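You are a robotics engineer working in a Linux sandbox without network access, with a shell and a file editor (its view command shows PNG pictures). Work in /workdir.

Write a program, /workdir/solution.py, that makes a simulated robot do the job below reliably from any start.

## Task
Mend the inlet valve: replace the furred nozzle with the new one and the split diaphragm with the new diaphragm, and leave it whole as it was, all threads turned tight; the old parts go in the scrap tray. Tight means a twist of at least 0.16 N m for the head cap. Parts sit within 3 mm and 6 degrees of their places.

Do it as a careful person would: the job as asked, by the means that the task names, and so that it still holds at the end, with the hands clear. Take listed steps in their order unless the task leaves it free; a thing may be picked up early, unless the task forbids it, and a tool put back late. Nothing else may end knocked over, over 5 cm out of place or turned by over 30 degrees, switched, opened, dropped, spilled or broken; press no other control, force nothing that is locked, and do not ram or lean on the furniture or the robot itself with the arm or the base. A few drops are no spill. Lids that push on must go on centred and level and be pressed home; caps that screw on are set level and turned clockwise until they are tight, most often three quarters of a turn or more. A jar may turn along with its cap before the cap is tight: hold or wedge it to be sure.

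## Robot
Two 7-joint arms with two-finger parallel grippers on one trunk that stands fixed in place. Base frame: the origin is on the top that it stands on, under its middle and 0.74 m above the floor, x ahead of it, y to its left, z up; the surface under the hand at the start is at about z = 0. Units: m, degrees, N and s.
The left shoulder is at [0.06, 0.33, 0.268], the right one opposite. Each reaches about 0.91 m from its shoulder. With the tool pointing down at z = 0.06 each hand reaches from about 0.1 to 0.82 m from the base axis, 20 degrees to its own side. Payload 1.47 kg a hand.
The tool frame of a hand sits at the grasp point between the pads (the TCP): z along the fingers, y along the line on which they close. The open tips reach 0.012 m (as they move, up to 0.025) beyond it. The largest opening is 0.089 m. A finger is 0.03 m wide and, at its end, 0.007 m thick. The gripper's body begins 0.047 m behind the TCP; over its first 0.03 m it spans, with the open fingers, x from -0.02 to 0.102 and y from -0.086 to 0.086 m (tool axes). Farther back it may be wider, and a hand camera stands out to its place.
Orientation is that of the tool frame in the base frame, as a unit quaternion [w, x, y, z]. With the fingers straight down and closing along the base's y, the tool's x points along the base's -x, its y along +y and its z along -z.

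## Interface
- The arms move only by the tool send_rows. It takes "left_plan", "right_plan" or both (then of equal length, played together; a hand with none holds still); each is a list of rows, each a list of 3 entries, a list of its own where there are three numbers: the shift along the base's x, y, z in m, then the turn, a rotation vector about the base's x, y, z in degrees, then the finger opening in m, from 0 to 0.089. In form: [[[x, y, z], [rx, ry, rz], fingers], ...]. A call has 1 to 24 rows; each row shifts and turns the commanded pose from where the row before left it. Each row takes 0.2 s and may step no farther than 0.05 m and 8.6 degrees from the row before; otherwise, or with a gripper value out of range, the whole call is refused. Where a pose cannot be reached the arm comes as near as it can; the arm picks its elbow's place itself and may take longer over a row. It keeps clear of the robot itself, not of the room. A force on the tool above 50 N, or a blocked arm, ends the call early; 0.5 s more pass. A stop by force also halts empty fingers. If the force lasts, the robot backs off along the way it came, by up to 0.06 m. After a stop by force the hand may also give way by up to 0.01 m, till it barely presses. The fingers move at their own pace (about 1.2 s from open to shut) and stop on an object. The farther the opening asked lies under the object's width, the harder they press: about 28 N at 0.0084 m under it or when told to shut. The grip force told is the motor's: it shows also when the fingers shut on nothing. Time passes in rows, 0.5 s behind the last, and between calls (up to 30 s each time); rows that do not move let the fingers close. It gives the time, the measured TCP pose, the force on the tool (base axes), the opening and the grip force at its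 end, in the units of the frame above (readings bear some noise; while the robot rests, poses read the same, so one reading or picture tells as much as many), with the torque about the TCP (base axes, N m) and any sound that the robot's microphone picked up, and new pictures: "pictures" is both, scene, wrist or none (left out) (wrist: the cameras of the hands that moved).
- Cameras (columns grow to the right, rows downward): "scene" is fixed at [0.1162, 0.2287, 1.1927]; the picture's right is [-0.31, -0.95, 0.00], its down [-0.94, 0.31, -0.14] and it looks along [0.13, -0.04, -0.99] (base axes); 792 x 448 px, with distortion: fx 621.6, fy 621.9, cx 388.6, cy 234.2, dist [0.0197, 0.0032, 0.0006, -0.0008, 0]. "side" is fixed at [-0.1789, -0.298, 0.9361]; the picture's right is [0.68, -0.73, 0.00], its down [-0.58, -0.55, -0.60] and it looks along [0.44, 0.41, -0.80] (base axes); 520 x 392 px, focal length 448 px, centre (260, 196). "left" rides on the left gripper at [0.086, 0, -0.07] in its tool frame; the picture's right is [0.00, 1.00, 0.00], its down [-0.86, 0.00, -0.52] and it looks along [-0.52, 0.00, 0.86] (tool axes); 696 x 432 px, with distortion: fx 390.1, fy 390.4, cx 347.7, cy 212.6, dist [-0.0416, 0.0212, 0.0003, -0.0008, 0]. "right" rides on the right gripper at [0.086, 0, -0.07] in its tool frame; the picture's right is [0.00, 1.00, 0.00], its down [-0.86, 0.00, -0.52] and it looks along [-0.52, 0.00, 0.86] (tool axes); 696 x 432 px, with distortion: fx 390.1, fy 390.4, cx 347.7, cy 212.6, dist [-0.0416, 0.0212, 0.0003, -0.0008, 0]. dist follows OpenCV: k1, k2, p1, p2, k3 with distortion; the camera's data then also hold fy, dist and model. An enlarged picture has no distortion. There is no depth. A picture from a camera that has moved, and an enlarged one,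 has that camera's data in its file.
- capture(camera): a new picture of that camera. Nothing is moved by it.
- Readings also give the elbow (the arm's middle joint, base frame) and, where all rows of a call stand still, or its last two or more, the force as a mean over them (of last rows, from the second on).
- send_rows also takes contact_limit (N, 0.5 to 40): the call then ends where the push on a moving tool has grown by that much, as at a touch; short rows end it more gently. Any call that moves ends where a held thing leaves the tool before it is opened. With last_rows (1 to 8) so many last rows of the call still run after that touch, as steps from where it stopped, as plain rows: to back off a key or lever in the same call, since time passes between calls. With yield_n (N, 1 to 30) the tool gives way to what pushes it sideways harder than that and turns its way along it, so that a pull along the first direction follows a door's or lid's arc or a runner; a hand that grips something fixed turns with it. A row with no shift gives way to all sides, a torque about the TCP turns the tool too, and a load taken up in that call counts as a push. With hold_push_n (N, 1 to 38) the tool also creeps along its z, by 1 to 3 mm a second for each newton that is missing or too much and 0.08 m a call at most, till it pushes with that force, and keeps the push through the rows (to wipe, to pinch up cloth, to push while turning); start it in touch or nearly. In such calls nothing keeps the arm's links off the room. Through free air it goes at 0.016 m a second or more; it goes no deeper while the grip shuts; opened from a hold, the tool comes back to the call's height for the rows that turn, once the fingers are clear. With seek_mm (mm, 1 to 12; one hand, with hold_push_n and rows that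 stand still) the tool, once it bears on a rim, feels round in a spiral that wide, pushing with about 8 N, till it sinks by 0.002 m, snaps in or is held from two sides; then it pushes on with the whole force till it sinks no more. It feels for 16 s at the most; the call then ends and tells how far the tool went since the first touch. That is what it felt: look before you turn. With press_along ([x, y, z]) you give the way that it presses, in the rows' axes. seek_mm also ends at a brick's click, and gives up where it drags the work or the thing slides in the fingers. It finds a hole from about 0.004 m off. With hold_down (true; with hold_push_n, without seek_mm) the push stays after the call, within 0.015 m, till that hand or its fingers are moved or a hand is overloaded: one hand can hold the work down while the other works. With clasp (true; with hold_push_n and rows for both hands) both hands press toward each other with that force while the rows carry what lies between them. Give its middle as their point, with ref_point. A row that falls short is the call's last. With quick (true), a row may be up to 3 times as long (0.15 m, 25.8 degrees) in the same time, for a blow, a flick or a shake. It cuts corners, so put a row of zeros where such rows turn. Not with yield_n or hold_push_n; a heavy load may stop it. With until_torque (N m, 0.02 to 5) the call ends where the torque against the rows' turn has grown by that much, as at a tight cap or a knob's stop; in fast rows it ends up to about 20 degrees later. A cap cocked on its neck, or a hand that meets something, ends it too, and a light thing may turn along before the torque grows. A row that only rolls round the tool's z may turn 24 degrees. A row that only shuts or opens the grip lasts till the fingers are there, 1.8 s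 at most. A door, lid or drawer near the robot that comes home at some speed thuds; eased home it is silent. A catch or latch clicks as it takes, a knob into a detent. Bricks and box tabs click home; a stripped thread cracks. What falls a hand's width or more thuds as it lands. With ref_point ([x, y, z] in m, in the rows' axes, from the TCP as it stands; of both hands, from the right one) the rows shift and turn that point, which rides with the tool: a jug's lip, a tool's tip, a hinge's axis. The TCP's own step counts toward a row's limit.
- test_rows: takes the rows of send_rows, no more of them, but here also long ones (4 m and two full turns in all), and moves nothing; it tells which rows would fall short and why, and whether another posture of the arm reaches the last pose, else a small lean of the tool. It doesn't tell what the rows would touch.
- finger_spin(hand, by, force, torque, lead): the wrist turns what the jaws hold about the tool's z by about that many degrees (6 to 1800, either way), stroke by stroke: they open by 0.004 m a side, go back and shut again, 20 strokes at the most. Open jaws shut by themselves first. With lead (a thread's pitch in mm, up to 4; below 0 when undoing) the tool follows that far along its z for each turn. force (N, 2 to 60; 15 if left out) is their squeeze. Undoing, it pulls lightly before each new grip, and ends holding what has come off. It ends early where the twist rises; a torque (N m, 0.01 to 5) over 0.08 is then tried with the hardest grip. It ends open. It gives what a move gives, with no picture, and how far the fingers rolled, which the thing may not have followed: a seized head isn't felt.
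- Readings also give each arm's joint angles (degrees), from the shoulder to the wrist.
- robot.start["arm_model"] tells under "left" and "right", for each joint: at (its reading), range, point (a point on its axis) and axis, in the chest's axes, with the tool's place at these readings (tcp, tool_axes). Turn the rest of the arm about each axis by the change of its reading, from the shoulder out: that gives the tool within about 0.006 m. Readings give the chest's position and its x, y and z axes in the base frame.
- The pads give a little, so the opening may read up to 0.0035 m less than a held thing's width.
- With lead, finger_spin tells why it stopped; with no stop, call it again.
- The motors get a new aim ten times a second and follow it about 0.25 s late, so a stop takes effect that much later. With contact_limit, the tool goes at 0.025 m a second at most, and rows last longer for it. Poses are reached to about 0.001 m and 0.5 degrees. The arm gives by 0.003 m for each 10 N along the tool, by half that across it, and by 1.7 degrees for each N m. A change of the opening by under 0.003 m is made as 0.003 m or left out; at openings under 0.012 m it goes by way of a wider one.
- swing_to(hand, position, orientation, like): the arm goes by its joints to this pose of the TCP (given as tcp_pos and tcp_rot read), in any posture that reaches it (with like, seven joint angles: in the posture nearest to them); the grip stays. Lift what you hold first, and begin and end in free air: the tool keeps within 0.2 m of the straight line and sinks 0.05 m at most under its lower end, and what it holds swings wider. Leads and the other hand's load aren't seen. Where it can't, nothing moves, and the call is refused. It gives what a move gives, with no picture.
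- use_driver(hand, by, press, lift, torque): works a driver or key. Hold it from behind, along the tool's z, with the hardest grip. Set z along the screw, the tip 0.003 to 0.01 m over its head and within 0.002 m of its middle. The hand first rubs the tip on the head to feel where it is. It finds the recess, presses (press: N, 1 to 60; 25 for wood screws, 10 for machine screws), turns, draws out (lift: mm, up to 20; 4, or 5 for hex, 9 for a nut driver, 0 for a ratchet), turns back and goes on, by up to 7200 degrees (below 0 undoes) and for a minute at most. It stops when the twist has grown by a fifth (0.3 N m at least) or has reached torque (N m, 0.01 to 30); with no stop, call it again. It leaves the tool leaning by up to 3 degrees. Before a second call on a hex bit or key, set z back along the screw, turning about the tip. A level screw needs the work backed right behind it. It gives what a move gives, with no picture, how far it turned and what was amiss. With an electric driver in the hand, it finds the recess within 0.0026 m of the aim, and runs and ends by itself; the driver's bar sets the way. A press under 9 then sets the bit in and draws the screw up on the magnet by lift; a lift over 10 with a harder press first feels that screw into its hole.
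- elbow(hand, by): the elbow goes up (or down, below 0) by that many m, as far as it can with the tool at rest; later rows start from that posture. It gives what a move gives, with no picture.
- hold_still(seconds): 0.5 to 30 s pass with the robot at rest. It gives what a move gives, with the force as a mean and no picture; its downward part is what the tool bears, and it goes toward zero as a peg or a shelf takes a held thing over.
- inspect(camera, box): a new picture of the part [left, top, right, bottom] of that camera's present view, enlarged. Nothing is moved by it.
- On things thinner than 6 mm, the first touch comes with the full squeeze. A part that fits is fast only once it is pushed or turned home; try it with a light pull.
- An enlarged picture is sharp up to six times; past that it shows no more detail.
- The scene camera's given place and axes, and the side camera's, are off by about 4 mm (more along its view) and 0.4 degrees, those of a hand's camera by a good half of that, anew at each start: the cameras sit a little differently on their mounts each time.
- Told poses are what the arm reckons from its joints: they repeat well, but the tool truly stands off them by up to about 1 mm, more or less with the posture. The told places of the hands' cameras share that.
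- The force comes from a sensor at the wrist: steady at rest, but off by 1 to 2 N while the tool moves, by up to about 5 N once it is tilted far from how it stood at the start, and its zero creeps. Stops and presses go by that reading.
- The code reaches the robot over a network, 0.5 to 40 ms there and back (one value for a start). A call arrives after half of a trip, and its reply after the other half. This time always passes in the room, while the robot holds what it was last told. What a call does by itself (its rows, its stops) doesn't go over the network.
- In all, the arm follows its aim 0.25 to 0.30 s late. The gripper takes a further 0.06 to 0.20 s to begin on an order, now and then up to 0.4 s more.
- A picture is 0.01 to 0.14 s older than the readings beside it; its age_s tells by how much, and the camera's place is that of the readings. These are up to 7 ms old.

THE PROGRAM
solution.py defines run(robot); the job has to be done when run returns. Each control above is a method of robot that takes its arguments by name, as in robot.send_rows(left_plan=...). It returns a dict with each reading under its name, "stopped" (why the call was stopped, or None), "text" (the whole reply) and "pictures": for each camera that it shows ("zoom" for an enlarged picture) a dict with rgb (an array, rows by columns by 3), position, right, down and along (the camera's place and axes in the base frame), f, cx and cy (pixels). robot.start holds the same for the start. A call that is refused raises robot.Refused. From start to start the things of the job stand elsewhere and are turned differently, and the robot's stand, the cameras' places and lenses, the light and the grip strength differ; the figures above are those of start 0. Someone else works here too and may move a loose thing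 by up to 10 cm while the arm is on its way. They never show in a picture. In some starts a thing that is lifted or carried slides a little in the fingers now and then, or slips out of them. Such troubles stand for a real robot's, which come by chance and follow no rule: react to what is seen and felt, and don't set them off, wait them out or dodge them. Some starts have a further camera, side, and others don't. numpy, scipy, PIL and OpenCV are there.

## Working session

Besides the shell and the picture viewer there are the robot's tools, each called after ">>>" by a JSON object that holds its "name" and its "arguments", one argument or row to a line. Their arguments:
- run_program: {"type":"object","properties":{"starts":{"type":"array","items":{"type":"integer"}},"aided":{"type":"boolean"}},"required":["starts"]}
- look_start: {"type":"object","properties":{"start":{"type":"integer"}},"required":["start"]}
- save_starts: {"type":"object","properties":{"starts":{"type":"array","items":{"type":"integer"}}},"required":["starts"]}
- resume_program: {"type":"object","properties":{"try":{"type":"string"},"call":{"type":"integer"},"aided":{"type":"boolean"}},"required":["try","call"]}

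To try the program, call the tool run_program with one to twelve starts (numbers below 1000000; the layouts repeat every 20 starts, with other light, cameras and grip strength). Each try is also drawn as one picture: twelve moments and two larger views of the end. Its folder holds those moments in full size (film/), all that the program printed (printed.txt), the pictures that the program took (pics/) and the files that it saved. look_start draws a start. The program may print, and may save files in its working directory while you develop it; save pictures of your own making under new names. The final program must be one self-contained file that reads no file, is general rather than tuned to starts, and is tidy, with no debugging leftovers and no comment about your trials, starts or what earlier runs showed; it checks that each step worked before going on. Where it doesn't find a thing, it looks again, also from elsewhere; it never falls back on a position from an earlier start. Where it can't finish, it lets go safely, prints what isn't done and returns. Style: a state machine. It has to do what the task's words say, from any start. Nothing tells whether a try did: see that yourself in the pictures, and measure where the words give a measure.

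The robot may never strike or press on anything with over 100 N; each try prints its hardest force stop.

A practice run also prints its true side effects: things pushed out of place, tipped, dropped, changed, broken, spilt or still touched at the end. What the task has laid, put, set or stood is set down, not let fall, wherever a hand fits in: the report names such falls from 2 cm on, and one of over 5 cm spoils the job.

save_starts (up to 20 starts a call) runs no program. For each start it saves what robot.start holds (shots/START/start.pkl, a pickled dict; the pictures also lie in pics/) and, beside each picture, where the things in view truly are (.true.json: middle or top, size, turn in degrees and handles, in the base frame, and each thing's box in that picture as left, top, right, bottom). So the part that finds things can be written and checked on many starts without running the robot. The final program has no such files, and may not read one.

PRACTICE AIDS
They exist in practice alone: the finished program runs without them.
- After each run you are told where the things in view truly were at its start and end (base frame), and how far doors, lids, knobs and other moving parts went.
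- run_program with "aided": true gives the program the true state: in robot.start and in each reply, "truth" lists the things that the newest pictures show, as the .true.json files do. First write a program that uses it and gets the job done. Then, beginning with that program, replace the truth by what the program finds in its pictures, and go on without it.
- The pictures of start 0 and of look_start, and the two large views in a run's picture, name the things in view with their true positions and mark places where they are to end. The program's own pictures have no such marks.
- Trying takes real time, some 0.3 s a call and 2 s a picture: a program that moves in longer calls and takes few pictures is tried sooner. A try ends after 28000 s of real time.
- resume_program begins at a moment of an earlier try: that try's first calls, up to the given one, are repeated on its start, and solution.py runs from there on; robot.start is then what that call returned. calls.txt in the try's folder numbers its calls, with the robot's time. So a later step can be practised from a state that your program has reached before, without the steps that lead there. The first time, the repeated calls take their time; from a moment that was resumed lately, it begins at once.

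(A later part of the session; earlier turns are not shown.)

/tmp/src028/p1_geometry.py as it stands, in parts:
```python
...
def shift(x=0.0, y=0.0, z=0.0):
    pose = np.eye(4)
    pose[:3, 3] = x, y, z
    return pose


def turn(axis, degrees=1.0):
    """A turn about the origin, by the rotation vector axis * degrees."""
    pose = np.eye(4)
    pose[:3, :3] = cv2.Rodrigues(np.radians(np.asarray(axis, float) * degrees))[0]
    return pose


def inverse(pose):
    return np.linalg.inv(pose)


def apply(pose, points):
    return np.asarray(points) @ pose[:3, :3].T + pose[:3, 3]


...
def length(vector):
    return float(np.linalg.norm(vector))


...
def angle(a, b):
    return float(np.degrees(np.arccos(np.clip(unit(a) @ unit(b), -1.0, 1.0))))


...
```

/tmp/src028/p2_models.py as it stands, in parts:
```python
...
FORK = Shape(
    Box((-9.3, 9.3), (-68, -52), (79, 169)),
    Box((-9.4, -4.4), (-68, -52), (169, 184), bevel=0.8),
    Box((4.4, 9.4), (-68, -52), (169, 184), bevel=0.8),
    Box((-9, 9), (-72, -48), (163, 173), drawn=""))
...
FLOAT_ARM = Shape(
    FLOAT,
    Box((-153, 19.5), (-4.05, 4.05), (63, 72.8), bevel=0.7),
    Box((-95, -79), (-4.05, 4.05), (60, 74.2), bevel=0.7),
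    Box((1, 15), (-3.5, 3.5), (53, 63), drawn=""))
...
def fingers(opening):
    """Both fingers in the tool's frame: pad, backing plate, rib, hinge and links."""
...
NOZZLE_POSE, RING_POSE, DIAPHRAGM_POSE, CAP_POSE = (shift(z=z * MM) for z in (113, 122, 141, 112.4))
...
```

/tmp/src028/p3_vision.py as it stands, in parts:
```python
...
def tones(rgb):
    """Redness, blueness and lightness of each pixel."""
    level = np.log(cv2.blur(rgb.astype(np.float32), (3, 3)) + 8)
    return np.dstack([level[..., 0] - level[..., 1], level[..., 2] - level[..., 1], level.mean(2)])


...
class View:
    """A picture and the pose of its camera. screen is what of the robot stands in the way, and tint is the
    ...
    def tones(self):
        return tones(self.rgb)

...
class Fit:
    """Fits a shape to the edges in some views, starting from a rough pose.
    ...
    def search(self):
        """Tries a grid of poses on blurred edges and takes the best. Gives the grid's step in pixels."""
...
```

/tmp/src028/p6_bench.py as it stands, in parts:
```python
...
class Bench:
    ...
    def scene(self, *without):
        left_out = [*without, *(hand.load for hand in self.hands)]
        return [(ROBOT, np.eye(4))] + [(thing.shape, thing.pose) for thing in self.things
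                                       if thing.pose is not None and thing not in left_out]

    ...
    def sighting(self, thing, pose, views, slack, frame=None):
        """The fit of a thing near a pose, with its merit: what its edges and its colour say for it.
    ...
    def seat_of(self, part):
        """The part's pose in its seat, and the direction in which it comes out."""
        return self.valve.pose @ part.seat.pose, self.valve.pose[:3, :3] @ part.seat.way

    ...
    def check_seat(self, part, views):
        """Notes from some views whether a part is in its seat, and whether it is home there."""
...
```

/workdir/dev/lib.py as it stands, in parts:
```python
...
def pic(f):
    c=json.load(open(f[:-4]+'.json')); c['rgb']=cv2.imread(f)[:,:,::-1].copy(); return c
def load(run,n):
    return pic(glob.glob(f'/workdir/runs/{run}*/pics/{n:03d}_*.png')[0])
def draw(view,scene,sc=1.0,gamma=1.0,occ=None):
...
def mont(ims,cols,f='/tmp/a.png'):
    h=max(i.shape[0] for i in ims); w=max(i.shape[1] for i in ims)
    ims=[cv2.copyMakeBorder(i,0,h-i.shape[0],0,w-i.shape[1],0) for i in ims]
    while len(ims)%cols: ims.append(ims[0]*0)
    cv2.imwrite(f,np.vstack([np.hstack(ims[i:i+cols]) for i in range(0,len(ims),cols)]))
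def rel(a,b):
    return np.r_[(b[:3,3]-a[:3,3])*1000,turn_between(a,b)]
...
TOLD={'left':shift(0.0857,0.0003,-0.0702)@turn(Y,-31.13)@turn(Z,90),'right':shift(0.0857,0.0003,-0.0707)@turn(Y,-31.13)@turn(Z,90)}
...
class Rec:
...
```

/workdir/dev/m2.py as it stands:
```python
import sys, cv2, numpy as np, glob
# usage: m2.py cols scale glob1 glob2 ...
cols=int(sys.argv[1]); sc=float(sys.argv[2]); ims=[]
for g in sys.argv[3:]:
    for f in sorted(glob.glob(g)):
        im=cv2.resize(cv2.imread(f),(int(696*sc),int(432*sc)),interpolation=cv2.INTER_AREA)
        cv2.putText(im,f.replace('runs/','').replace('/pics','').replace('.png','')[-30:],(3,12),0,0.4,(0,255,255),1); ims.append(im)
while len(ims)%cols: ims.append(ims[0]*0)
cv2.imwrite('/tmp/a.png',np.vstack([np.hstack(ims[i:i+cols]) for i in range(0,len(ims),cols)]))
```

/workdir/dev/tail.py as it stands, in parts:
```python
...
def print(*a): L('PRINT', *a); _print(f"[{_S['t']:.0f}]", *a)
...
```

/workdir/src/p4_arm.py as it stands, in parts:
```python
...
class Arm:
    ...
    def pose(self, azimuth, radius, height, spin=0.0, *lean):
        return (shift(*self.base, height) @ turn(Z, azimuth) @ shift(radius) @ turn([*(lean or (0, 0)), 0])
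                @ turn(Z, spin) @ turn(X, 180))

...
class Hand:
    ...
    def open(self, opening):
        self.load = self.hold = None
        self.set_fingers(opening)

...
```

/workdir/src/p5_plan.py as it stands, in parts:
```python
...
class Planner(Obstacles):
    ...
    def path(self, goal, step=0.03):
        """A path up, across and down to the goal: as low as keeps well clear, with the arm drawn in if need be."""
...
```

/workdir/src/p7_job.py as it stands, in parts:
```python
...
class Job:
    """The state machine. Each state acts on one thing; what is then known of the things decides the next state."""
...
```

```bash
cd /workdir; for f in runs/0{17,18,19,20,21,23,24,25,26,27,28}_*/log.txt; do awk -v F=$f '/== FIT float/{on=1;next} /==/{on=0} on&&/seek|feel|seated/{sub(/right p=.*|left p=.*/,""); printf "%s %s\n", substr(F,6,12), substr($0,20,150)}' $f; done > /tmp/fl.txt; grep -c feel /tmp/fl.txt; grep -c seek /tmp/fl.txt; grep -B1 -A2 seek /tmp/fl.txt | head -50; echo; grep seated /tmp/fl.txt | awk '{print}' | cut -c1-170 | head -50
```

```text
56
18
017_start24/ feel True left [ 0.6  0.6 17.2] F [0.8 0.3 0.7] 
017_start24/ seek [ 326.7 -222.4  158.6] F [ 0.2 -0.2  0.9] t touch: [-0.0003, 0.0001, -0.0076] chest position: [0.0, 0.0, 0.2679] chest axes: [[1.0, 0.0, 0.0], [0
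017_start24/ seek [ 326.7 -224.4  152.6] F [0.4 1.1 0.6]  touch: [-0.0007, -0.0023, -0.0059] chest position: [0.0, 0.0, 0.2679] chest axes: [[1.0, 0.0, 0.0], [0.0,
017_start24/ seated float arm True #90 sup 0.97 share 0.69 merit 0.97 moved [ 0.4 -0.2  0.   0.   0.  -1. ] err [-0.6 -0.5  0.1] tilt 0/0 yaw -91.0|0/-92.0
017_start25/ feel True left [-0.2  0.8 18.2] F [ 0.9 -0.3  1.5] 
017_start25/ seek [328.8  28.4 158.4] F [ 0.4 -0.4  0.6] h: [0.0003, 0.0004, -0.0092] chest position: [0.0001, -0.0003, 0.2681] chest axes: [[1.0, 0.0, 0.0], [0.0,
017_start25/ seek [330.5  27.4 152.4] F [ 0.6 -0.2  0.6] h: [0.0012, -0.0011, -0.006] chest position: [0.0001, -0.0003, 0.2681] chest axes: [[1.0, 0.0, 0.0], [0.0,
017_start25/ seated float arm True #142 sup 0.96 share 0.74 merit 0.96 moved [-0.4 -0.   0.   0.   0.   0.5] err [ 0.8 -0.8  0.1] tilt 0/0 yaw -90.3|0/-90.0
018_start21/ feel True left [-0.1 -0.   3.9] F [ 0.2 -0.1  1.6] 
--
018_start26/ feel True left [0.3 0.3 8.6] F [-1.3 -0.6  0.2] 
018_start26/ seek [326.5  26.4 150. ] F [-3.4 -3.5 14.6] 
018_start26/ seated float arm True SUSPECT #87 sup 0.97 merit 0.97 host 0.45/0.31 off [-3.6 -0.6] [-4.3  0.1] err [-0.5 -0.1  0.1] tilt 0/0 yaw -92.1|0/-92.0
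018_start26/ feel True left [-0.2  0.3 21.6] F [-1.2 -0.3 -0.4] 
018_start26/ seek [328.4  27.7 152.5] F [-1.3 -0.3  0.2] 
018_start26/ seated float arm True  #96 sup 0.98 merit 0.98 host 0.67/0.28 off [-2.  -0.9] [-2.1 -0.9] err [-0.1 -0.6  0.1] tilt 0/0 yaw -90.4|0/-91.0
018_start27/ feel True left [-0.1 -0.6  7.7] F [ 0.5 -0.6 -0.3] 
018_start27/ seek [334.5 -78.1 149.7] F [11.5 -4.9  0.7] 
018_start27/ seated float arm True SUSPECT #95 sup 0.97 merit 0.97 host 0.00/0.00 off [ 3.  -0.9] [ 3.  -0.9] err [-0.  -1.2  0.1] tilt 0/0 yaw -87.6|0/-87.0
018_start27/ feel True left [-0.1 -0.5  3.5] F [0.3 0.8 0.5] 
--
018_start29/ feel True left [ 0.6  0.4 17.2] F [-0.2 -0.3  0.5] 
018_start29/ seek [ 229.1 -173.2  153. ] F [-0.1  0.2  1.2] 
018_start29/ seated float arm True  #79 sup 0.97 merit 0.97 host 0.67/0.26 off [-0.6 -0.9] [-0.8 -0.7] err [-0.4 -1.1  0.1] tilt 0/0 yaw -90.5|0/-91.0
018_start31/ feel True left [ 0.1 -0.1  3. ] F [-0.2 -0.6  0.2] 
--
019_start33/ feel True left [ 0.  -0.  17.5] F [ 0.4  0.1 -0.1] 
019_start33/ seek [230.3 -21.3 157.4] F [ 0.1 -0.4  1.4] 
019_start33/ seated float arm True SUSPECT #85 sup 0.86 merit 0.86 host 0.65/0.34 off [ 0.1 -3.8] [-0.1 -3.2] err [  0.3 -10.5  -1.9] tilt 0/1 yaw -89.6|0/-90.0
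019_start33/ feel True left [0.1 0.2 4.7] F [ 0.4 -0.1  1.1] 
--
019_start42/ feel True left [ 0.5  1.1 17.1] F [-0.2 -1.   0.2] 
019_start42/ seek [278.6 -23.2 151.3] F [1.4 4.3 5.5] 
019_start42/ seated float arm True  #81 sup 0.98 merit 0.98 host 0.75/0.31 off [-2.2 -1.1] [-2.4 -0.7] err [ 0.4 -0.7  0.1] tilt 0/0 yaw -91.4|0/-91.0
019_start47/ feel True left [ 0.4 -0.1  3.5] F [-0.2 -0.3  0.9] 
--
020_start64/ feel True left [ 0.8  0.5 16.6] F [ 0.8 -0.5  1.2] 
020_start64/ seek [ 329.9 -226.6  149.7] F [10.7  2.1 -0.2] 
020_start64/ seated float arm True  #131 sup 0.98 merit 0.93 host 0.59/0.16 off [-0.  -0.7] [ 0.1 -0.4] err [-0.2 -0.7  0.1] tilt 0/0 yaw -89.6|0/-89.0
020_start65/ feel True left [0.1 0.  3.6] F [0.2 0.2 0.2] 
--
023_start107 feel True left [-0.2  0.6 17.9] F [-0.8 -0.5  1. ] 
023_start107 seek [331.4 -71.3 158.3] F [-1.1 -0.2  1.1] 
023_start107 seated float arm False   #113 sup 0.75 merit 0.18 host 0.80/0.20 off [1.8 0.3] [0.6 0.2] err [  1.3  -1.1 -10.9] tilt 0/7 yaw -90.7|0/-90.0
023_start109 feel True left [ 0.2 -0.4  3.9] F [-0.2 -1.7  1.2] 
--
023_start60/ feel True left [ 0.2 -0.1 18.1] F [-0.2 -0.1  0.9] 
023_start60/ seek [330.3  28.7 153.1] F [ 0.4 -0.8  0. ] 
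023_start60/ seated float arm True   #164 sup 0.97 merit 0.95 host 0.79/0.41 off [ 0.2 -0.3] [ 0.1 -0.2] err [0.4 0.2 0.1] tilt 0/0 yaw -89.8|0/-90.0
023_start63/ feel True left [0.1 0.3 3.4] F [-0.2 -0.8  0.1] 

017_start24/ seated float arm True #90 sup 0.97 share 0.69 merit 0.97 moved [ 0.4 -0.2  0.   0.   0.  -1. ] err [-0.6 -0.5  0.1] tilt 0/0 yaw -91.0|0/-92.0
017_start25/ seated float arm True #142 sup 0.96 share 0.74 merit 0.96 moved [-0.4 -0.   0.   0.   0.   0.5] err [ 0.8 -0.8  0.1] tilt 0/0 yaw -90.3|0/-90.0
018_start21/ seated float arm True  #86 sup 0.95 merit 0.95 host 0.00/0.00 off [ 0.2 -0.6] [ 0.2 -0.6] err [ 0.5 -1.7 -0.9] tilt 0/0 yaw -90.2|0/-90.0
018_start23/ seated float arm True  #78 sup 0.98 merit 0.98 host 0.50/0.33 off [0.3 0. ] [0.7 0.6] err [-1.2  0.9  0.1] tilt 0/0 yaw -90.0|0/-90.0
018_start26/ seated float arm True SUSPECT #87 sup 0.97 merit 0.97 host 0.45/0.31 off [-3.6 -0.6] [-4.3  0.1] err [-0.5 -0.1  0.1] tilt 0/0 yaw -92.1|0/-92.0
018_start26/ seated float arm True  #96 sup 0.98 merit 0.98 host 0.67/0.28 off [-2.  -0.9] [-2.1 -0.9] err [-0.1 -0.6  0.1] tilt 0/0 yaw -90.4|0/-91.0
018_start27/ seated float arm True SUSPECT #95 sup 0.97 merit 0.97 host 0.00/0.00 off [ 3.  -0.9] [ 3.  -0.9] err [-0.  -1.2  0.1] tilt 0/0 yaw -87.6|0/-87.0
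018_start27/ seated float arm True  #103 sup 0.94 merit 0.94 host 0.64/0.27 off [ 0.2 -0.9] [-0.1 -1.1] err [ 0.7 -1.1  0.1] tilt 0/0 yaw -90.4|0/-90.0
018_start29/ seated float arm True  #79 sup 0.97 merit 0.97 host 0.67/0.26 off [-0.6 -0.9] [-0.8 -0.7] err [-0.4 -1.1  0.1] tilt 0/0 yaw -90.5|0/-91.0
018_start31/ seated float arm True  #97 sup 0.96 merit 0.96 host 0.67/0.44 off [-0.2 -0.5] [-0.4 -0.2] err [-0.1 -0.6  0.1] tilt 0/0 yaw -90.2|0/-90.0
018_start37/ seated float arm True  #85 sup 0.96 merit 0.96 host 0.50/0.30 off [-0. -1.] [-0.4 -0.7] err [ 0.5 -0.7  0.1] tilt 0/0 yaw -90.2|0/-90.0
018_start38/ seated float arm True  #85 sup 0.96 merit 0.96 host 0.00/0.00 off [-0.3 -0.2] [-0.3 -0.2] err [-0.6  0.7  0.1] tilt 0/0 yaw -90.0|0/-90.0
019_start30/ seated float arm True  #78 sup 0.97 merit 0.97 host 0.67/0.17 off [ 1.1 -0.4] [0.5 0.3] err [ 0.2 -0.2  0.1] tilt 0/0 yaw -89.8|0/-90.0
019_start32/ seated float arm True  #79 sup 0.97 merit 0.97 host 0.53/0.33 off [-0.  -0.6] [-0.2 -0.7] err [ 0.2 -0.6  0.1] tilt 0/0 yaw -89.8|0/-90.0
019_start33/ seated float arm True SUSPECT #85 sup 0.86 merit 0.86 host 0.65/0.34 off [ 0.1 -3.8] [-0.1 -3.2] err [  0.3 -10.5  -1.9] tilt 0/1 yaw -89.6|0/-90.0
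019_start33/ seated float arm True  #93 sup 0.87 merit 0.87 host 0.66/0.28 off [0.3 0.6] [0.2 0.4] err [  0.3 -10.2  -2.9] tilt 0/1 yaw -90.0|0/-90.0
019_start33/ seated float arm True  #141 sup 0.89 merit 0.89 host 0.54/0.26 off [-0.6  2.3] [-0.7  2.2] err [-0.2 -8.8 -2.9] tilt 0/1 yaw -90.3|0/-90.0
019_start34/ seated float arm True  #79 sup 0.98 merit 0.98 host 0.59/0.26 off [ 0.9 -0.7] [ 0.8 -0.3] err [-0.6 -0.4  0.1] tilt 0/0 yaw -89.7|0/-90.0
019_start35/ seated float arm True  #79 sup 0.97 merit 0.97 host 0.65/0.30 off [ 0.6 -0.4] [-0.2 -0.3] err [ 0.  -1.4 -0.9] tilt 0/0 yaw -90.0|0/-90.0
019_start36/ seated float arm True  #79 sup 0.97 merit 0.97 host 0.67/0.08 off [-1.2 -0.7] [-1.2 -0.5] err [-0.5 -0.8  0.1] tilt 0/0 yaw -90.3|0/-90.0
019_start42/ seated float arm True  #81 sup 0.98 merit 0.98 host 0.75/0.31 off [-2.2 -1.1] [-2.4 -0.7] err [ 0.4 -0.7  0.1] tilt 0/0 yaw -91.4|0/-91.0
019_start47/ seated float arm True  #112 sup 0.97 merit 0.97 host 0.88/0.08 off [ 0.3 -0.4] [ 0.3 -0.3] err [-0.3 -0.3  0.1] tilt 0/0 yaw -90.0|0/-90.0
019_start49/ seated float arm True  #82 sup 0.94 merit 0.94 host 0.67/0.14 off [ 0.5 -0.5] [ 0.5 -0. ] err [ 0.7 -0.5  0.1] tilt 0/0 yaw -89.4|0/-90.0
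019_start59/ seated float arm True  #87 sup 0.96 merit 0.96 host 0.68/0.36 off [ 0.6 -0.5] [ 0.4 -0.5] err [-0.3 -1.7 -0.9] tilt 0/0 yaw -90.0|0/-90.0
020_start64/ seated float arm True  #131 sup 0.98 merit 0.93 host 0.59/0.16 off [-0.  -0.7] [ 0.1 -0.4] err [-0.2 -0.7  0.1] tilt 0/0 yaw -89.6|0/-89.0
020_start65/ seated float arm True  #89 sup 0.95 merit 0.77 host 0.76/0.37 off [ 0.1 -0.4] [-0.  -0.5] err [-0.2 -0.   0.1] tilt 0/0 yaw -90.0|0/-90.0
020_start68/ seated float arm True  #186 sup 0.93 merit 0.76 host 0.73/0.38 off [0.7 1.2] [0.7 0.8] err [-0.  -2.1 -1.9] tilt 0/1 yaw -89.4|0/-89.0
023_start107 seated float arm False   #113 sup 0.75 merit 0.18 host 0.80/0.20 off [1.8 0.3] [0.6 0.2] err [  1.3  -1.1 -10.9] tilt 0/7 yaw -90.7|0/-90.0
023_start109 seated float arm True   #98 sup 0.94 merit 0.66 host 0.62/0.28 off [ 0.6 -0.8] [ 0.1 -0.4] err [ 0.1 -1.3 -0.9] tilt 0/0 yaw -90.0|0/-90.0
023_start60/ seated float arm True   #164 sup 0.97 merit 0.95 host 0.79/0.41 off [ 0.2 -0.3] [ 0.1 -0.2] err [0.4 0.2 0.1] tilt 0/0 yaw -89.8|0/-90.0
023_start63/ seated float arm True   #164 sup 0.99 merit 0.98 host 0.62/0.20 off [-0.1 -0.3] [ 0.2 -0. ] err [ 0.4 -0.5  0.1] tilt 0/0 yaw -89.7|0/-90.0
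023_start66/ seated float arm True   #321 sup 0.92 merit 0.79 host 0.85/0.40 off [-0.2  0.8] [-0.6 -0.1] err [ 0.  -0.   0.1] tilt 0/0 yaw -89.5|0/-90.0
023_start67/ seated float arm True   #274 sup 0.97 merit 0.93 host 0.69/0.15 off [-0.  -0.5] [ 0.  -0.1] err [ 0.5 -0.5  0.1] tilt 0/0 yaw -90.2|0/-90.0
023_start68/ seated float arm True   #133 sup 0.98 merit 0.92 host 0.00/0.00 off [ 0.5 -0.5] [ 0.5 -0.5] err [-0.3 -0.5  0.1] tilt 0/0 yaw -89.7|0/-90.0
023_start70/ seated float arm True   #116 sup 0.96 merit 0.88 host 0.47/0.30 off [ 0.1 -0.3] [ 0.2 -0.2] err [ 0.9 -1.   0.1] tilt 0/0 yaw -89.8|0/-90.0
023_start71/ seated float arm True   #152 sup 0.95 merit 0.74 host 0.47/0.16 off [ 0.5 -1.1] [ 0.4 -1.1] err [-1.2 -1.   0.1] tilt 0/0 yaw -90.4|0/-90.0
024_start73/ seated float arm True   #155 sup 0.94 merit 0.87 host 0.80/0.36 off [ 0.1 -0.7] [0.3 0.4] err [0.5 0.5 0.1] tilt 0/0 yaw -89.9|0/-90.0
024_start74/ seated float arm True   #199 sup 0.97 merit 0.88 host 0.48/0.19 off [-0.1  0.4] [-0.3  0.4] err [-0.1 -0.4 -0.9] tilt 0/1 yaw -89.6|0/-90.0
024_start77/ seated float arm True   #309 sup 0.98 merit 0.92 host 0.58/0.32 off [ 0.7 -0.5] [-0.3 -0.3] err [-0.4  0.   0.1] tilt 0/0 yaw -89.3|0/-89.0
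024_start78/ seated float arm True   #122 sup 0.97 merit 0.86 host 0.77/0.38 off [ 0.1 -0.5] [-0.2 -0.1] err [-0.4 -0.4  0.1] tilt 0/0 yaw -89.9|0/-90.0
024_start79/ seated float arm True   #261 sup 0.97 merit 0.85 host 0.50/0.26 off [-0.4 -0.6] [ 0.1 -1. ] err [-0.2 -0.5  0.1] tilt 0/0 yaw -90.5|0/-90.0
024_start84/ seated float arm True   #151 sup 0.96 merit 0.84 host 0.80/0.43 off [ 0.9 -0.7] [ 0.2 -0.4] err [-0.3 -0.4  0.1] tilt 0/0 yaw -90.0|0/-90.0
024_start85/ seated float arm True   #97 sup 0.96 merit 0.85 host 0.53/0.29 off [ 0.5 -0.5] [ 0.2 -0.7] err [ 0.2 -0.8  0.1] tilt 0/0 yaw -90.2|0/-90.0
025_start83/ seated float arm True   #263 sup 0.96 merit 0.88 host 0.65/0.22 off [-0.1 -0.9] [-0.7 -0.6] err [ 0.2 -1.   0.1] tilt 0/0 yaw -89.6|0/-90.0
025_start87/ seated float arm True   #259 sup 0.96 merit 0.80 host 0.80/0.23 off [-0.3 -0.4] [ 0.3 -0.9] err [-0.1 -0.6  0.1] tilt 0/0 yaw -89.8|0/-90.0
025_start88/ seated float arm True   #180 sup 0.96 merit 0.89 host 0.76/0.24 off [ 0.1 -0.6] [-0.1 -1.1] err [-0.1 -0.5  0.1] tilt 0/0 yaw -89.2|0/-90.0
025_start89/ seated float arm True   #101 sup 0.98 merit 0.92 host 0.41/0.28 off [ 0.6 -0.6] [-0.  0.] err [ 0.3 -0.5  0.1] tilt 0/0 yaw -89.8|0/-90.0
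028_start72/ seated float arm True   #393 sup 0.93 merit 0.63 host 0.77/0.09 off [-2.6 -0.4] [-0.4 -1.4] err [ 0.2 -1.6  0.1] tilt 0/0 yaw -89.9|0/-90.0
028_start76/ seated float arm True   #296 sup 0.94 merit 0.51 host 0.00/0.00 off [ 0.2 -0.9] [ 0.2 -0.9] err [-0.3 -1.1  0.1] tilt 0/0 yaw -90.1|0/-90.0
028_start82/ seated float arm True   #186 sup 0.97 merit 0.87 host 0.56/0.24 off [ 0.8 -0.8] [ 0.5 -1.1] err [-0.3 -0.8  0.1] tilt 0/0 yaw -89.9|0/-90.0awk: fatal: cannot open file `runs/021_*/log.txt' for reading: No such file or directory
```

```bash
cd /workdir; cat > dev/t50.py <<'E'
exec(open('/workdir/dev/lib.py').read())
def offline(run, side='right', first=(27,31,36)):
    d=glob.glob(f'/workdir/runs/{run}*')[0]+'/pics/'
    L=pic(d+f'000_{side}.png')
    TO=TOLD[side]
    vs=[View({**L,'rgb':load(run,n)['rgb']},TO) for n in first]
    f=Fit(fingers(0.06),np.eye(4),vs,(10,10,10,.3,.3,.3))
    mount=inverse(f.pose)@TO
    tint=np.median(np.vstack([v.tones[:250] for v in vs]).reshape(-1,3),0)[:2]
    print('mount',f.support,rel(TO,mount),tint)
    def view(n,g=0.06):
        p=load(run,n); tcp=View(p).pose@inverse(TO)
        v=View(p,tcp@mount,[(fingers(g),tcp)],tint); v.tcp=tcp; return v
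    return view
if __name__=='__main__':
    view=offline('029_start114')
    class R: Refused=Trouble
    r=R(); r.start=pickle.load(open('/workdir/shots/14/start.pkl','rb')); job=Job(r); b=job.bench
    b.valve.pose=shift(0.28,0.025)
    v=view(531,0.0535); f=Fit(FORK,b.valve.pose,[v],(3,3,0,0,0,0),[(FLOAT_ARM,v.tcp@shift(0,0,0.03)@turn(Y,180))]); print(f.support,rel(b.valve.pose,f.pose))
    b.valve.pose=f.pose
    for p in (b.cap,): p.pose=b.valve.pose@CAP_POSE; p.fitted=p.measured=True
    part=b.float; home=b.seat_of(part)[0]; ims=[]
    for vs in ([view(541,.067)],[view(541,.067),view(545)],[view(545)],[view(574)],[view(578)]):
        fit=b.sighting(part,home,vs,part.slack); print('flat',fit.support,fit.merit,rel(home,fit.pose))
        b.check_seat(part,vs); print(part.fitted,part.suspect)
        f2=Fit(part.shape,home,vs,(4,4,10,8,8,3),b.scene(part)); print('free',f2.support,f2.weakest,rel(home,f2.pose))
        ims+=[draw(vs[-1],[(part.shape,fit.pose)],0.6),draw(vs[-1],[(part.shape,f2.pose)],0.6)]
    mont(ims,4)
E
python3 dev/t50.py
```

```text
mount 0.9025270758122743 [ 1.88  0.48  2.88  0.13  0.02 -0.01] [ 0.05 -0.18]
0.7955271565495208 [1.02 0.77 0.   0.   0.   0.  ]
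flat 0.6593406593406593 0.2042501336679922 [ 2.29 -1.59  0.    0.    0.    1.16]
False False
free 0.9814814814814815 0.8789902209977418 [ 1.94  4.22  6.2   6.35 -0.29  0.92]
flat 0.5687022900763359 0.329414294084221 [2.03 0.82 0.   0.   0.   0.89]
False False
free 0.9235993208828522 0.8340514280999971 [ 2.03  4.33  5.66  6.43 -0.32  0.97]
flat 0.8319088319088319 0.39039157764249655 [0.01 0.71 0.   0.   0.   3.66]
True False
free 0.8980716253443526 0.4816987859731694 [ 1.97  4.    3.97  5.94 -0.56  1.29]
flat 0.8209459459459459 0.2553803915745102 [ 0.71 -0.71  0.    0.    0.    2.76]
False False
free 0.8540372670807453 0.5400871061160013 [ 1.9   2.6   2.9   5.67 -0.63  1.17]
flat 0.830945558739255 0.39149926487477077 [0.31 1.13 0.   0.   0.   3.63]
True False
free 0.9065934065934066 0.5564328781485216 [ 2.22  4.49  4.06  6.33 -0.45  1.18]
```

```bash
cd /workdir; P=runs/029_start119/pics; python3 dev/m2.py 4 0.46 $P/27[27]_zoom.png $P/288_right.png $P/29[26]_zoom.png $P/310_right.png $P/31[49]_zoom.png $P/333_right.png $P/337_zoom.png $P/34[17]_zoom.png $P/351_right.png $P/35[59]_zoom.png $P/365_zoom.png $P/369_right.png $P/37[37]_zoom.png $P/391_right.png $P/39[59]_zoom.png $P/4[12][17]_zoom.png
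```

```text
(no output)
```

View /tmp/a.png

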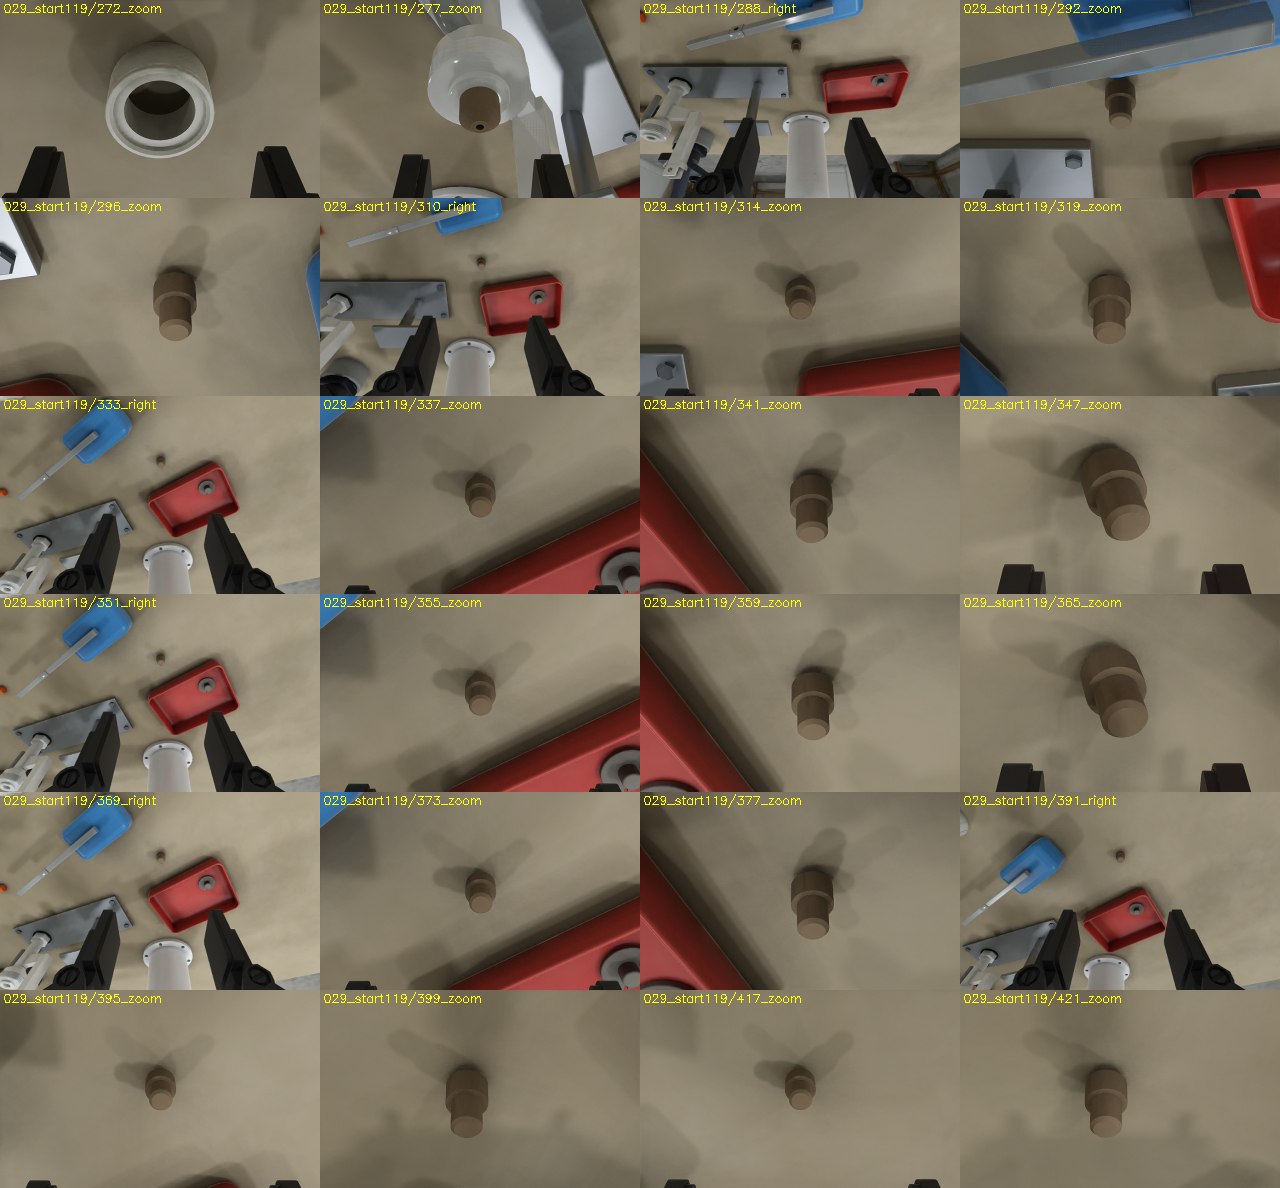

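```bash
cd /workdir; for s in 115 116 122; do ls runs/029_start$s/pics | grep png | awk -F_ '$1>190 && $1<350' | tr '\n' ' '; echo; done; grep -h "slipped" runs/0{18,19,20,22,29}_*/printed.txt | sed 's/^\[[0-9]*\] //' | sort | uniq -c
```

```text
212_zoom.png 223_right.png 227_zoom.png 231_zoom.png 237_zoom.png 247_right.png 248_zoom.png 254_zoom.png 260_zoom.png 268_zoom.png 275_zoom.png 279_zoom.png 287_right.png 288_zoom.png 295_zoom.png 299_zoom.png 308_zoom.png 309_zoom.png 315_zoom.png 319_zoom.png 328_zoom.png 329_zoom.png 336_zoom.png 344_zoom.png 
212_zoom.png 223_right.png 227_zoom.png 232_zoom.png 236_zoom.png 245_right.png 246_zoom.png 252_zoom.png 257_zoom.png 265_zoom.png 272_zoom.png 277_zoom.png 287_right.png 288_zoom.png 294_zoom.png 300_zoom.png 308_zoom.png 309_zoom.png 313_zoom.png 319_zoom.png 325_zoom.png 335_zoom.png 336_zoom.png 343_zoom.png 
216_zoom.png 224_left.png 231_zoom.png 238_zoom.png 247_right.png 248_zoom.png 255_zoom.png 259_zoom.png 268_zoom.png 274_zoom.png 279_zoom.png 288_right.png 289_zoom.png 296_zoom.png 302_zoom.png 311_left.png 315_zoom.png 319_zoom.png 323_zoom.png 332_zoom.png 333_zoom.png 339_zoom.png 343_zoom.png 
      3 Could not fit the float arm: the float arm slipped out of the fingers.
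      1 Could not fit the head cap: the head cap slipped out of the fingers.
      5 Could not fit the new diaphragm: the new diaphragm slipped out of the fingers.
      1 Could not fit the new nozzle: the new nozzle slipped out of the fingers.
      5 Could not fit the seat ring: the seat ring slipped out of the fingers.
      4 Could not put the float arm aside: the float arm slipped out of the fingers.
      5 Could not put the furred nozzle in the scrap tray: the furred nozzle slipped out of the fingers.
      5 Could not put the head cap aside: the head cap slipped out of the fingers.
      1 Could not put the new nozzle aside: the new nozzle slipped out of the fingers.
      5 Could not put the pivot pin aside: the pivot pin slipped out of the fingers.
      5 Could not put the seat ring aside: the seat ring slipped out of the fingers.
      4 Could not put the split diaphragm in the scrap tray: the split diaphragm slipped out of the fingers.
```

```bash
cd /workdir; R=runs/029_start; python3 dev/m2.py 4 0.46 ${R}115/pics/2{12,23,27,31}_*.png ${R}116/pics/2{12,23,27,32}_*.png ${R}122/pics/3{02,11,15,19,23,32,33,39}_*.png; sed -n 196,208p ${R}115/calls.txt | tr '\n' ';'; echo;  sed -n 196,208p ${R}116/calls.txt | tr '\n' ';'
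```

```text
196 336.8 s hold_still;197 336.8 s inspect;198 337.0 s test_rows;199 340.9 s send_rows;200 341.9 s hold_still;201 341.9 s inspect;202 350.4 s test_rows;203 355.9 s send_rows;204 356.8 s send_rows;205 357.8 s hold_still;206 357.8 s inspect;207 358.8 s send_rows;208 361.3 s send_rows;
196 343.0 s hold_still;197 343.0 s inspect;198 343.1 s test_rows;199 346.7 s send_rows;200 347.7 s hold_still;201 347.7 s inspect;202 357.1 s test_rows;203 361.1 s send_rows;204 362.1 s hold_still;205 362.1 s inspect;206 363.1 s send_rows;207 365.7 s send_rows;208 366.9 s send_rows;
```

View /tmp/a.png

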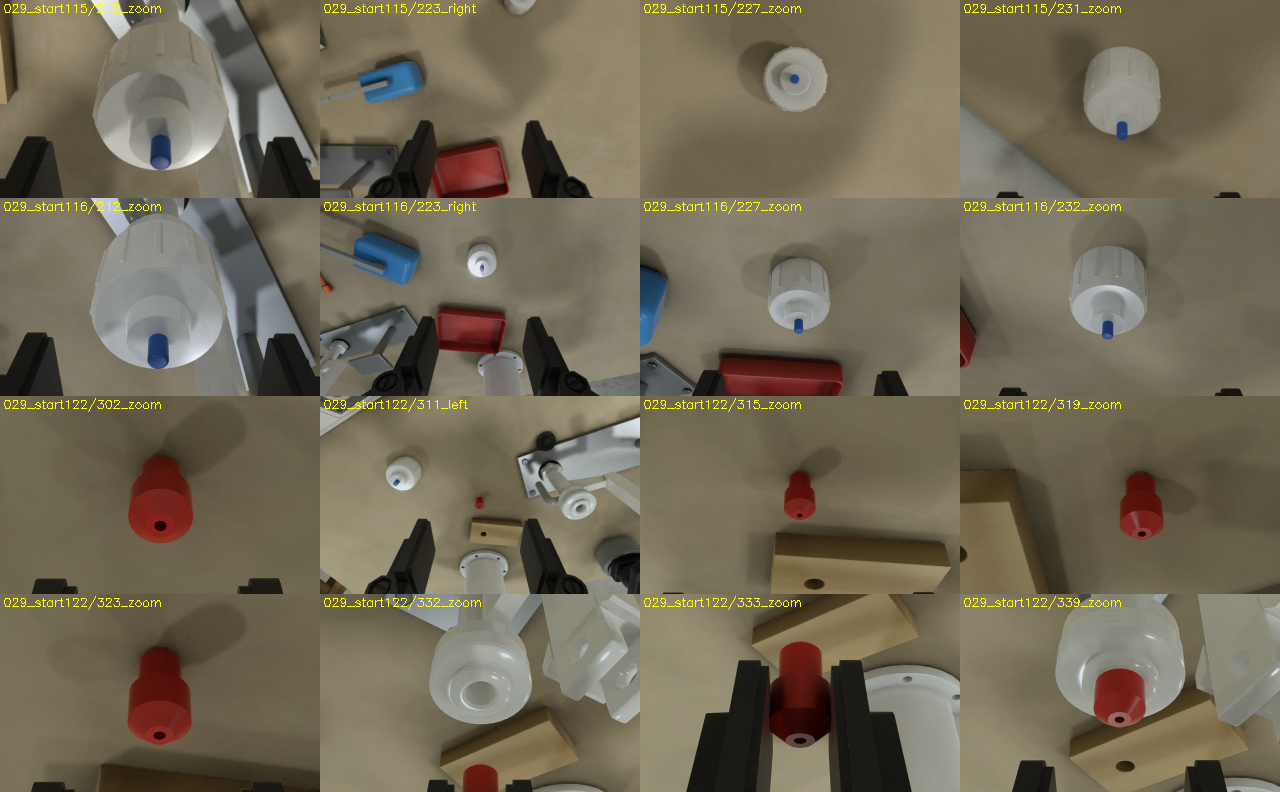

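```bash
cd /workdir; cat > dev/t51.py <<'E'
exec(open('/workdir/dev/lib.py').read())
for d in sorted(glob.glob('/workdir/runs/02[03458]_*')):
    if not os.path.exists(d+'/fits.pkl'): continue
    try: R=Rec(d)
    except Exception as e: continue
    for k,f in enumerate(R.f):
        if f.get('name')=='float arm' and abs(f['start'][2,3]-0.110)<1e-4 and f['slack'][2]==0 and f['slack'][5]==3 and abs(f['start'][2,2]-1)<1e-6:
            try: r=R[k]
            except KeyError: continue
            out=[]
            for z in (0,7):
                g=Fit(FLOAT_ARM,r['start'],r['views'],(4,4,z,8,8,0),r['scene'])
                out.append(f"z{z}: tilt {angle(g.pose[:3,2],Z):.1f} sup {g.support:.2f} hub {(apply(g.pose,(-0.087,0,0.067))[2]-0.177)*1000:.1f}")
            t=r['truth'].get('float arm',{})
            print(d[-12:],k,len(r['views']),f"merit {f['merit']:.2f} d={length(r['views'][0].eye-r['start'][:3,3]):.2f}",' | '.join(out),'truth',t.get('centre',[0,0,0])[2],t.get('tilt'),flush=True)
E
timeout 570 python3 dev/t51.py > /tmp/t51.txt; wc -l /tmp/t51.txt; sort -k9 -g -r /tmp/t51.txt | awk '{print $8, $0}' | sort -g -r | head -14 | cut -d' ' -f2-; echo;  awk '{print $16, $0}' /tmp/t51.txt | sort -g -r | head -14| cut -d' ' -f2-
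```

```text
63 /tmp/t51.txt
023_start109 98 1 merit 0.66 d=0.19 z0: tilt 0.7 sup 0.97 hub -0.4 | z7: tilt 0.4 sup 0.98 hub 1.9 truth 0.148 0
023_start109 108 1 merit 0.77 d=0.37 z0: tilt 2.3 sup 0.93 hub -0.3 | z7: tilt 2.2 sup 0.92 hub -2.0 truth 0.147 0
023_start107 125 1 merit 0.78 d=0.36 z0: tilt 0.5 sup 0.88 hub -0.1 | z7: tilt 0.4 sup 0.89 hub 0.5 truth 0.147 0
023_start107 115 1 merit 0.59 d=0.36 z0: tilt 1.5 sup 0.87 hub 0.8 | z7: tilt 0.9 sup 0.88 hub -2.3 truth 0.158 7
023_start107 113 1 merit 0.18 d=0.19 z0: tilt 2.9 sup 0.80 hub -1.4 | z7: tilt 6.3 sup 0.99 hub 14.7 truth 0.158 7
/028_start94 288 1 merit 0.77 d=0.36 z0: tilt 0.3 sup 0.88 hub 0.0 | z7: tilt 0.3 sup 0.89 hub -1.4 truth 0.147 0
/028_start94 243 1 merit 0.91 d=0.18 z0: tilt 0.3 sup 0.96 hub -0.2 | z7: tilt 0.3 sup 0.96 hub -0.2 truth 0.147 0
/028_start92 170 1 merit 0.65 d=0.35 z0: tilt 0.8 sup 0.85 hub -0.3 | z7: tilt 0.8 sup 0.86 hub -0.9 truth 0.147 0
/028_start92 160 1 merit 0.87 d=0.19 z0: tilt 0.8 sup 0.96 hub -0.0 | z7: tilt 0.9 sup 0.97 hub -1.0 truth 0.147 0
/028_start91 190 1 merit 0.79 d=0.36 z0: tilt 0.4 sup 0.91 hub -0.2 | z7: tilt 0.3 sup 0.91 hub 1.8 truth 0.147 0
/028_start91 180 1 merit 0.48 d=0.18 z0: tilt 1.1 sup 0.98 hub -0.6 | z7: tilt 0.7 sup 0.98 hub 0.8 truth 0.147 0
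/028_start90 154 1 merit 0.93 d=0.18 z0: tilt 1.0 sup 0.98 hub 0.1 | z7: tilt 1.0 sup 0.98 hub -0.9 truth 0.147 0
/028_start86 424 1 merit 0.62 d=0.32 z0: tilt 0.9 sup 0.85 hub 0.6 | z7: tilt 0.8 sup 0.85 hub -0.4 truth 0.147 0
/028_start86 414 1 merit 0.79 d=0.18 z0: tilt 0.3 sup 0.95 hub -0.2 | z7: tilt 1.3 sup 0.98 hub 2.7 truth 0.148 1

023_start109 98 1 merit 0.66 d=0.19 z0: tilt 0.7 sup 0.97 hub -0.4 | z7: tilt 0.4 sup 0.98 hub 1.9 truth 0.148 0
023_start109 108 1 merit 0.77 d=0.37 z0: tilt 2.3 sup 0.93 hub -0.3 | z7: tilt 2.2 sup 0.92 hub -2.0 truth 0.147 0
023_start107 125 1 merit 0.78 d=0.36 z0: tilt 0.5 sup 0.88 hub -0.1 | z7: tilt 0.4 sup 0.89 hub 0.5 truth 0.147 0
023_start107 115 1 merit 0.59 d=0.36 z0: tilt 1.5 sup 0.87 hub 0.8 | z7: tilt 0.9 sup 0.88 hub -2.3 truth 0.158 7
023_start107 113 1 merit 0.18 d=0.19 z0: tilt 2.9 sup 0.80 hub -1.4 | z7: tilt 6.3 sup 0.99 hub 14.7 truth 0.158 7
/028_start94 288 1 merit 0.77 d=0.36 z0: tilt 0.3 sup 0.88 hub 0.0 | z7: tilt 0.3 sup 0.89 hub -1.4 truth 0.147 0
/028_start94 243 1 merit 0.91 d=0.18 z0: tilt 0.3 sup 0.96 hub -0.2 | z7: tilt 0.3 sup 0.96 hub -0.2 truth 0.147 0
/028_start92 170 1 merit 0.65 d=0.35 z0: tilt 0.8 sup 0.85 hub -0.3 | z7: tilt 0.8 sup 0.86 hub -0.9 truth 0.147 0
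/028_start92 160 1 merit 0.87 d=0.19 z0: tilt 0.8 sup 0.96 hub -0.0 | z7: tilt 0.9 sup 0.97 hub -1.0 truth 0.147 0
/028_start91 190 1 merit 0.79 d=0.36 z0: tilt 0.4 sup 0.91 hub -0.2 | z7: tilt 0.3 sup 0.91 hub 1.8 truth 0.147 0
/028_start91 180 1 merit 0.48 d=0.18 z0: tilt 1.1 sup 0.98 hub -0.6 | z7: tilt 0.7 sup 0.98 hub 0.8 truth 0.147 0
/028_start90 154 1 merit 0.93 d=0.18 z0: tilt 1.0 sup 0.98 hub 0.1 | z7: tilt 1.0 sup 0.98 hub -0.9 truth 0.147 0
/028_start86 424 1 merit 0.62 d=0.32 z0: tilt 0.9 sup 0.85 hub 0.6 | z7: tilt 0.8 sup 0.85 hub -0.4 truth 0.147 0
/028_start86 414 1 merit 0.79 d=0.18 z0: tilt 0.3 sup 0.95 hub -0.2 | z7: tilt 1.3 sup 0.98 hub 2.7 truth 0.148 1
```

```bash
cd /workdir; python3 - <<'E'
import re
rows=[l for l in open('/tmp/t51.txt')]
rows.sort(key=lambda l:-float(re.search(r'z7: tilt (\S+)',l).group(1)))
print(''.join(rows[:8]))
rows.sort(key=lambda l:float(re.search(r'merit (\S+)',l).group(1)))
print(''.join(rows[:8]))
E
grep -n "float" runs/023_start107/log.txt | tail -22 | cut -c1-220; tail -3 runs/023_start107/printed.txt
```

```text
023_start107 113 1 merit 0.18 d=0.19 z0: tilt 2.9 sup 0.80 hub -1.4 | z7: tilt 6.3 sup 0.99 hub 14.7 truth 0.158 7
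/028_start86 403 1 merit 0.42 d=0.20 z0: tilt 1.5 sup 0.93 hub 0.9 | z7: tilt 3.4 sup 0.96 hub 6.3 truth 0.149 1
/023_start67 300 1 merit 0.72 d=0.36 z0: tilt 3.2 sup 0.88 hub -0.4 | z7: tilt 2.6 sup 0.92 hub -2.9 truth 0.147 0
023_start109 108 1 merit 0.77 d=0.37 z0: tilt 2.3 sup 0.93 hub -0.3 | z7: tilt 2.2 sup 0.92 hub -2.0 truth 0.147 0
/020_start65 99 1 merit 0.68 d=0.35 z0: tilt 0.8 sup 0.90 hub 0.3 | z7: tilt 1.3 sup 0.90 hub -3.8 truth 0.147 0
/028_start86 414 1 merit 0.79 d=0.18 z0: tilt 0.3 sup 0.95 hub -0.2 | z7: tilt 1.3 sup 0.98 hub 2.7 truth 0.148 1
/024_start74 209 1 merit 0.76 d=0.36 z0: tilt 0.1 sup 0.87 hub 0.0 | z7: tilt 1.2 sup 0.85 hub -3.9 truth 0.147 0
/023_start71 152 1 merit 0.74 d=0.18 z0: tilt 1.1 sup 0.96 hub -0.4 | z7: tilt 1.1 sup 0.96 hub -0.5 truth 0.147 0

023_start107 113 1 merit 0.18 d=0.19 z0: tilt 2.9 sup 0.80 hub -1.4 | z7: tilt 6.3 sup 0.99 hub 14.7 truth 0.158 7
/028_start86 403 1 merit 0.42 d=0.20 z0: tilt 1.5 sup 0.93 hub 0.9 | z7: tilt 3.4 sup 0.96 hub 6.3 truth 0.149 1
/028_start91 180 1 merit 0.48 d=0.18 z0: tilt 1.1 sup 0.98 hub -0.6 | z7: tilt 0.7 sup 0.98 hub 0.8 truth 0.147 0
/028_start76 296 1 merit 0.51 d=0.18 z0: tilt 1.0 sup 0.98 hub -0.5 | z7: tilt 0.6 sup 0.99 hub 1.1 truth 0.147 0
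/028_start86 405 2 merit 0.56 d=0.20 z0: tilt 1.2 sup 0.66 hub -0.8 | z7: tilt 1.1 sup 0.92 hub 3.1 truth 0.149 1
023_start107 115 1 merit 0.59 d=0.36 z0: tilt 1.5 sup 0.87 hub 0.8 | z7: tilt 0.9 sup 0.88 hub -2.3 truth 0.158 7
/028_start86 424 1 merit 0.62 d=0.32 z0: tilt 0.9 sup 0.85 hub 0.6 | z7: tilt 0.8 sup 0.85 hub -0.4 truth 0.147 0
/028_start72 393 1 merit 0.63 d=0.18 z0: tilt 0.2 sup 0.92 hub 0.0 | z7: tilt 0.9 sup 0.99 hub 2.5 truth 0.147 0

22: 125.2 c66    34s  == PUT_ASIDE float arm
23: 125.2 c66    36s    choose float arm left p=[330.  -72.5 153.3] az,spin,lean=[-56. 146.  -0.  -0.] hold [49.  -0.   6.2] pitch 0 w54 cost 1.9
24: 132.6 c70    36s    sight_seat float arm #52 sup 0.90 share 0.63 merit -1.00 moved [-0.  -0.2  0.   0.   0.   0. ] valve err [ 0.2 -0.8] yaw -0.09
25: 137.3 c73    36s    closed float arm w=54.0 F=[-0.1  0.   0.1]
27: 148.2 c79    36s  sight_load float arm #53 sup 0.95 share 0.54 merit -1.00 moved [ 0.2  0.1 -1.   0.   0.3  0. ] err [-0.4  1.1  0.8] tilt 0/0 yaw 120.2|-55/120.0 
29: 156.4 c85    37s  sight_loose float arm #54 sup 0.94 share 0.70 merit 0.66 moved [-0.3  0.3  0.   0.   0.   0.1] err [-0.3  1.3  0.1] tilt 0/0 yaw 120.1|0/120.0
123: 794.6 c487   94s  == FIT float arm
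124: 794.6 c487   94s    choose float arm left p=[303.1 518.7  43.3] az,spin,lean=[ 38. -98.   0.  -0.] hold [49.  -0.   6.2] pitch 0 w54 cost 1.1
125: 809.7 c493   95s    sight_loose float arm #109 sup 0.95 share 0.70 merit 0.84 moved [-0.2 -0.1  0.   0.   0.  -0.1] err [-0.6  1.2  0.1] tilt 0/0 yaw 120.0|0/120.0
126: 814.3 c496   95s    closed float arm w=54.0 F=[-0.9 -0.7  0.7]
128: 824.7 c502   95s  sight_seat float arm #110 sup 0.87 share 0.27 merit -1.00 moved [ 1.5 -0.1  0.   0.   0.   0. ] valve err [ 1.3 -0.3] yaw -0.09
129: 824.7 c503   95s  sight_load float arm #111 sup 0.89 share 0.57 merit -1.00 moved [-0.   0.4 -0.9  0.   1.   0. ] err [ 0.6 -1.3  0.5] tilt 0/0 yaw -90.7|-156/-91.0 
131: 830.3 c507   96s  sight_load float arm #112 sup 0.87 share 0.55 merit -1.00 moved [ 0.3  0.4 -0.7  0.   0.3  0. ] err [ 0.5 -0.7  0.1] tilt 0/0 yaw -90.7|176/-91.0 
133: 837.4 c512   96s  seated float arm False   #113 sup 0.75 merit 0.18 host 0.80/0.20 off [1.8 0.3] [0.6 0.2] err [  1.3  -1.1 -10.9] tilt 0/7 yaw -90.7|0/-90.0
134: 837.4 c512   96s  == FIND float arm
135: 843.5 c516   96s  seated float arm True   #115 sup 0.89 merit 0.59 host 0.66/0.88 off [0.7 0.4] [-0.1  0.2] err [  0.4  -1.1 -10.9] tilt 0/7 yaw -90.5|0/-90.0
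146: 893.9 c546  100s  seated float arm True   #125 sup 0.90 merit 0.78 host 0.64/0.84 off [ 1.  -0.5] [1.3 0.1] err [-0.5 -0.5  0.1] tilt 0/0 yaw -89.8|0/-90.0
[472] Could not fit the new diaphragm: no grip suits the new diaphragm as it is.
[901] The valve is mended.
```

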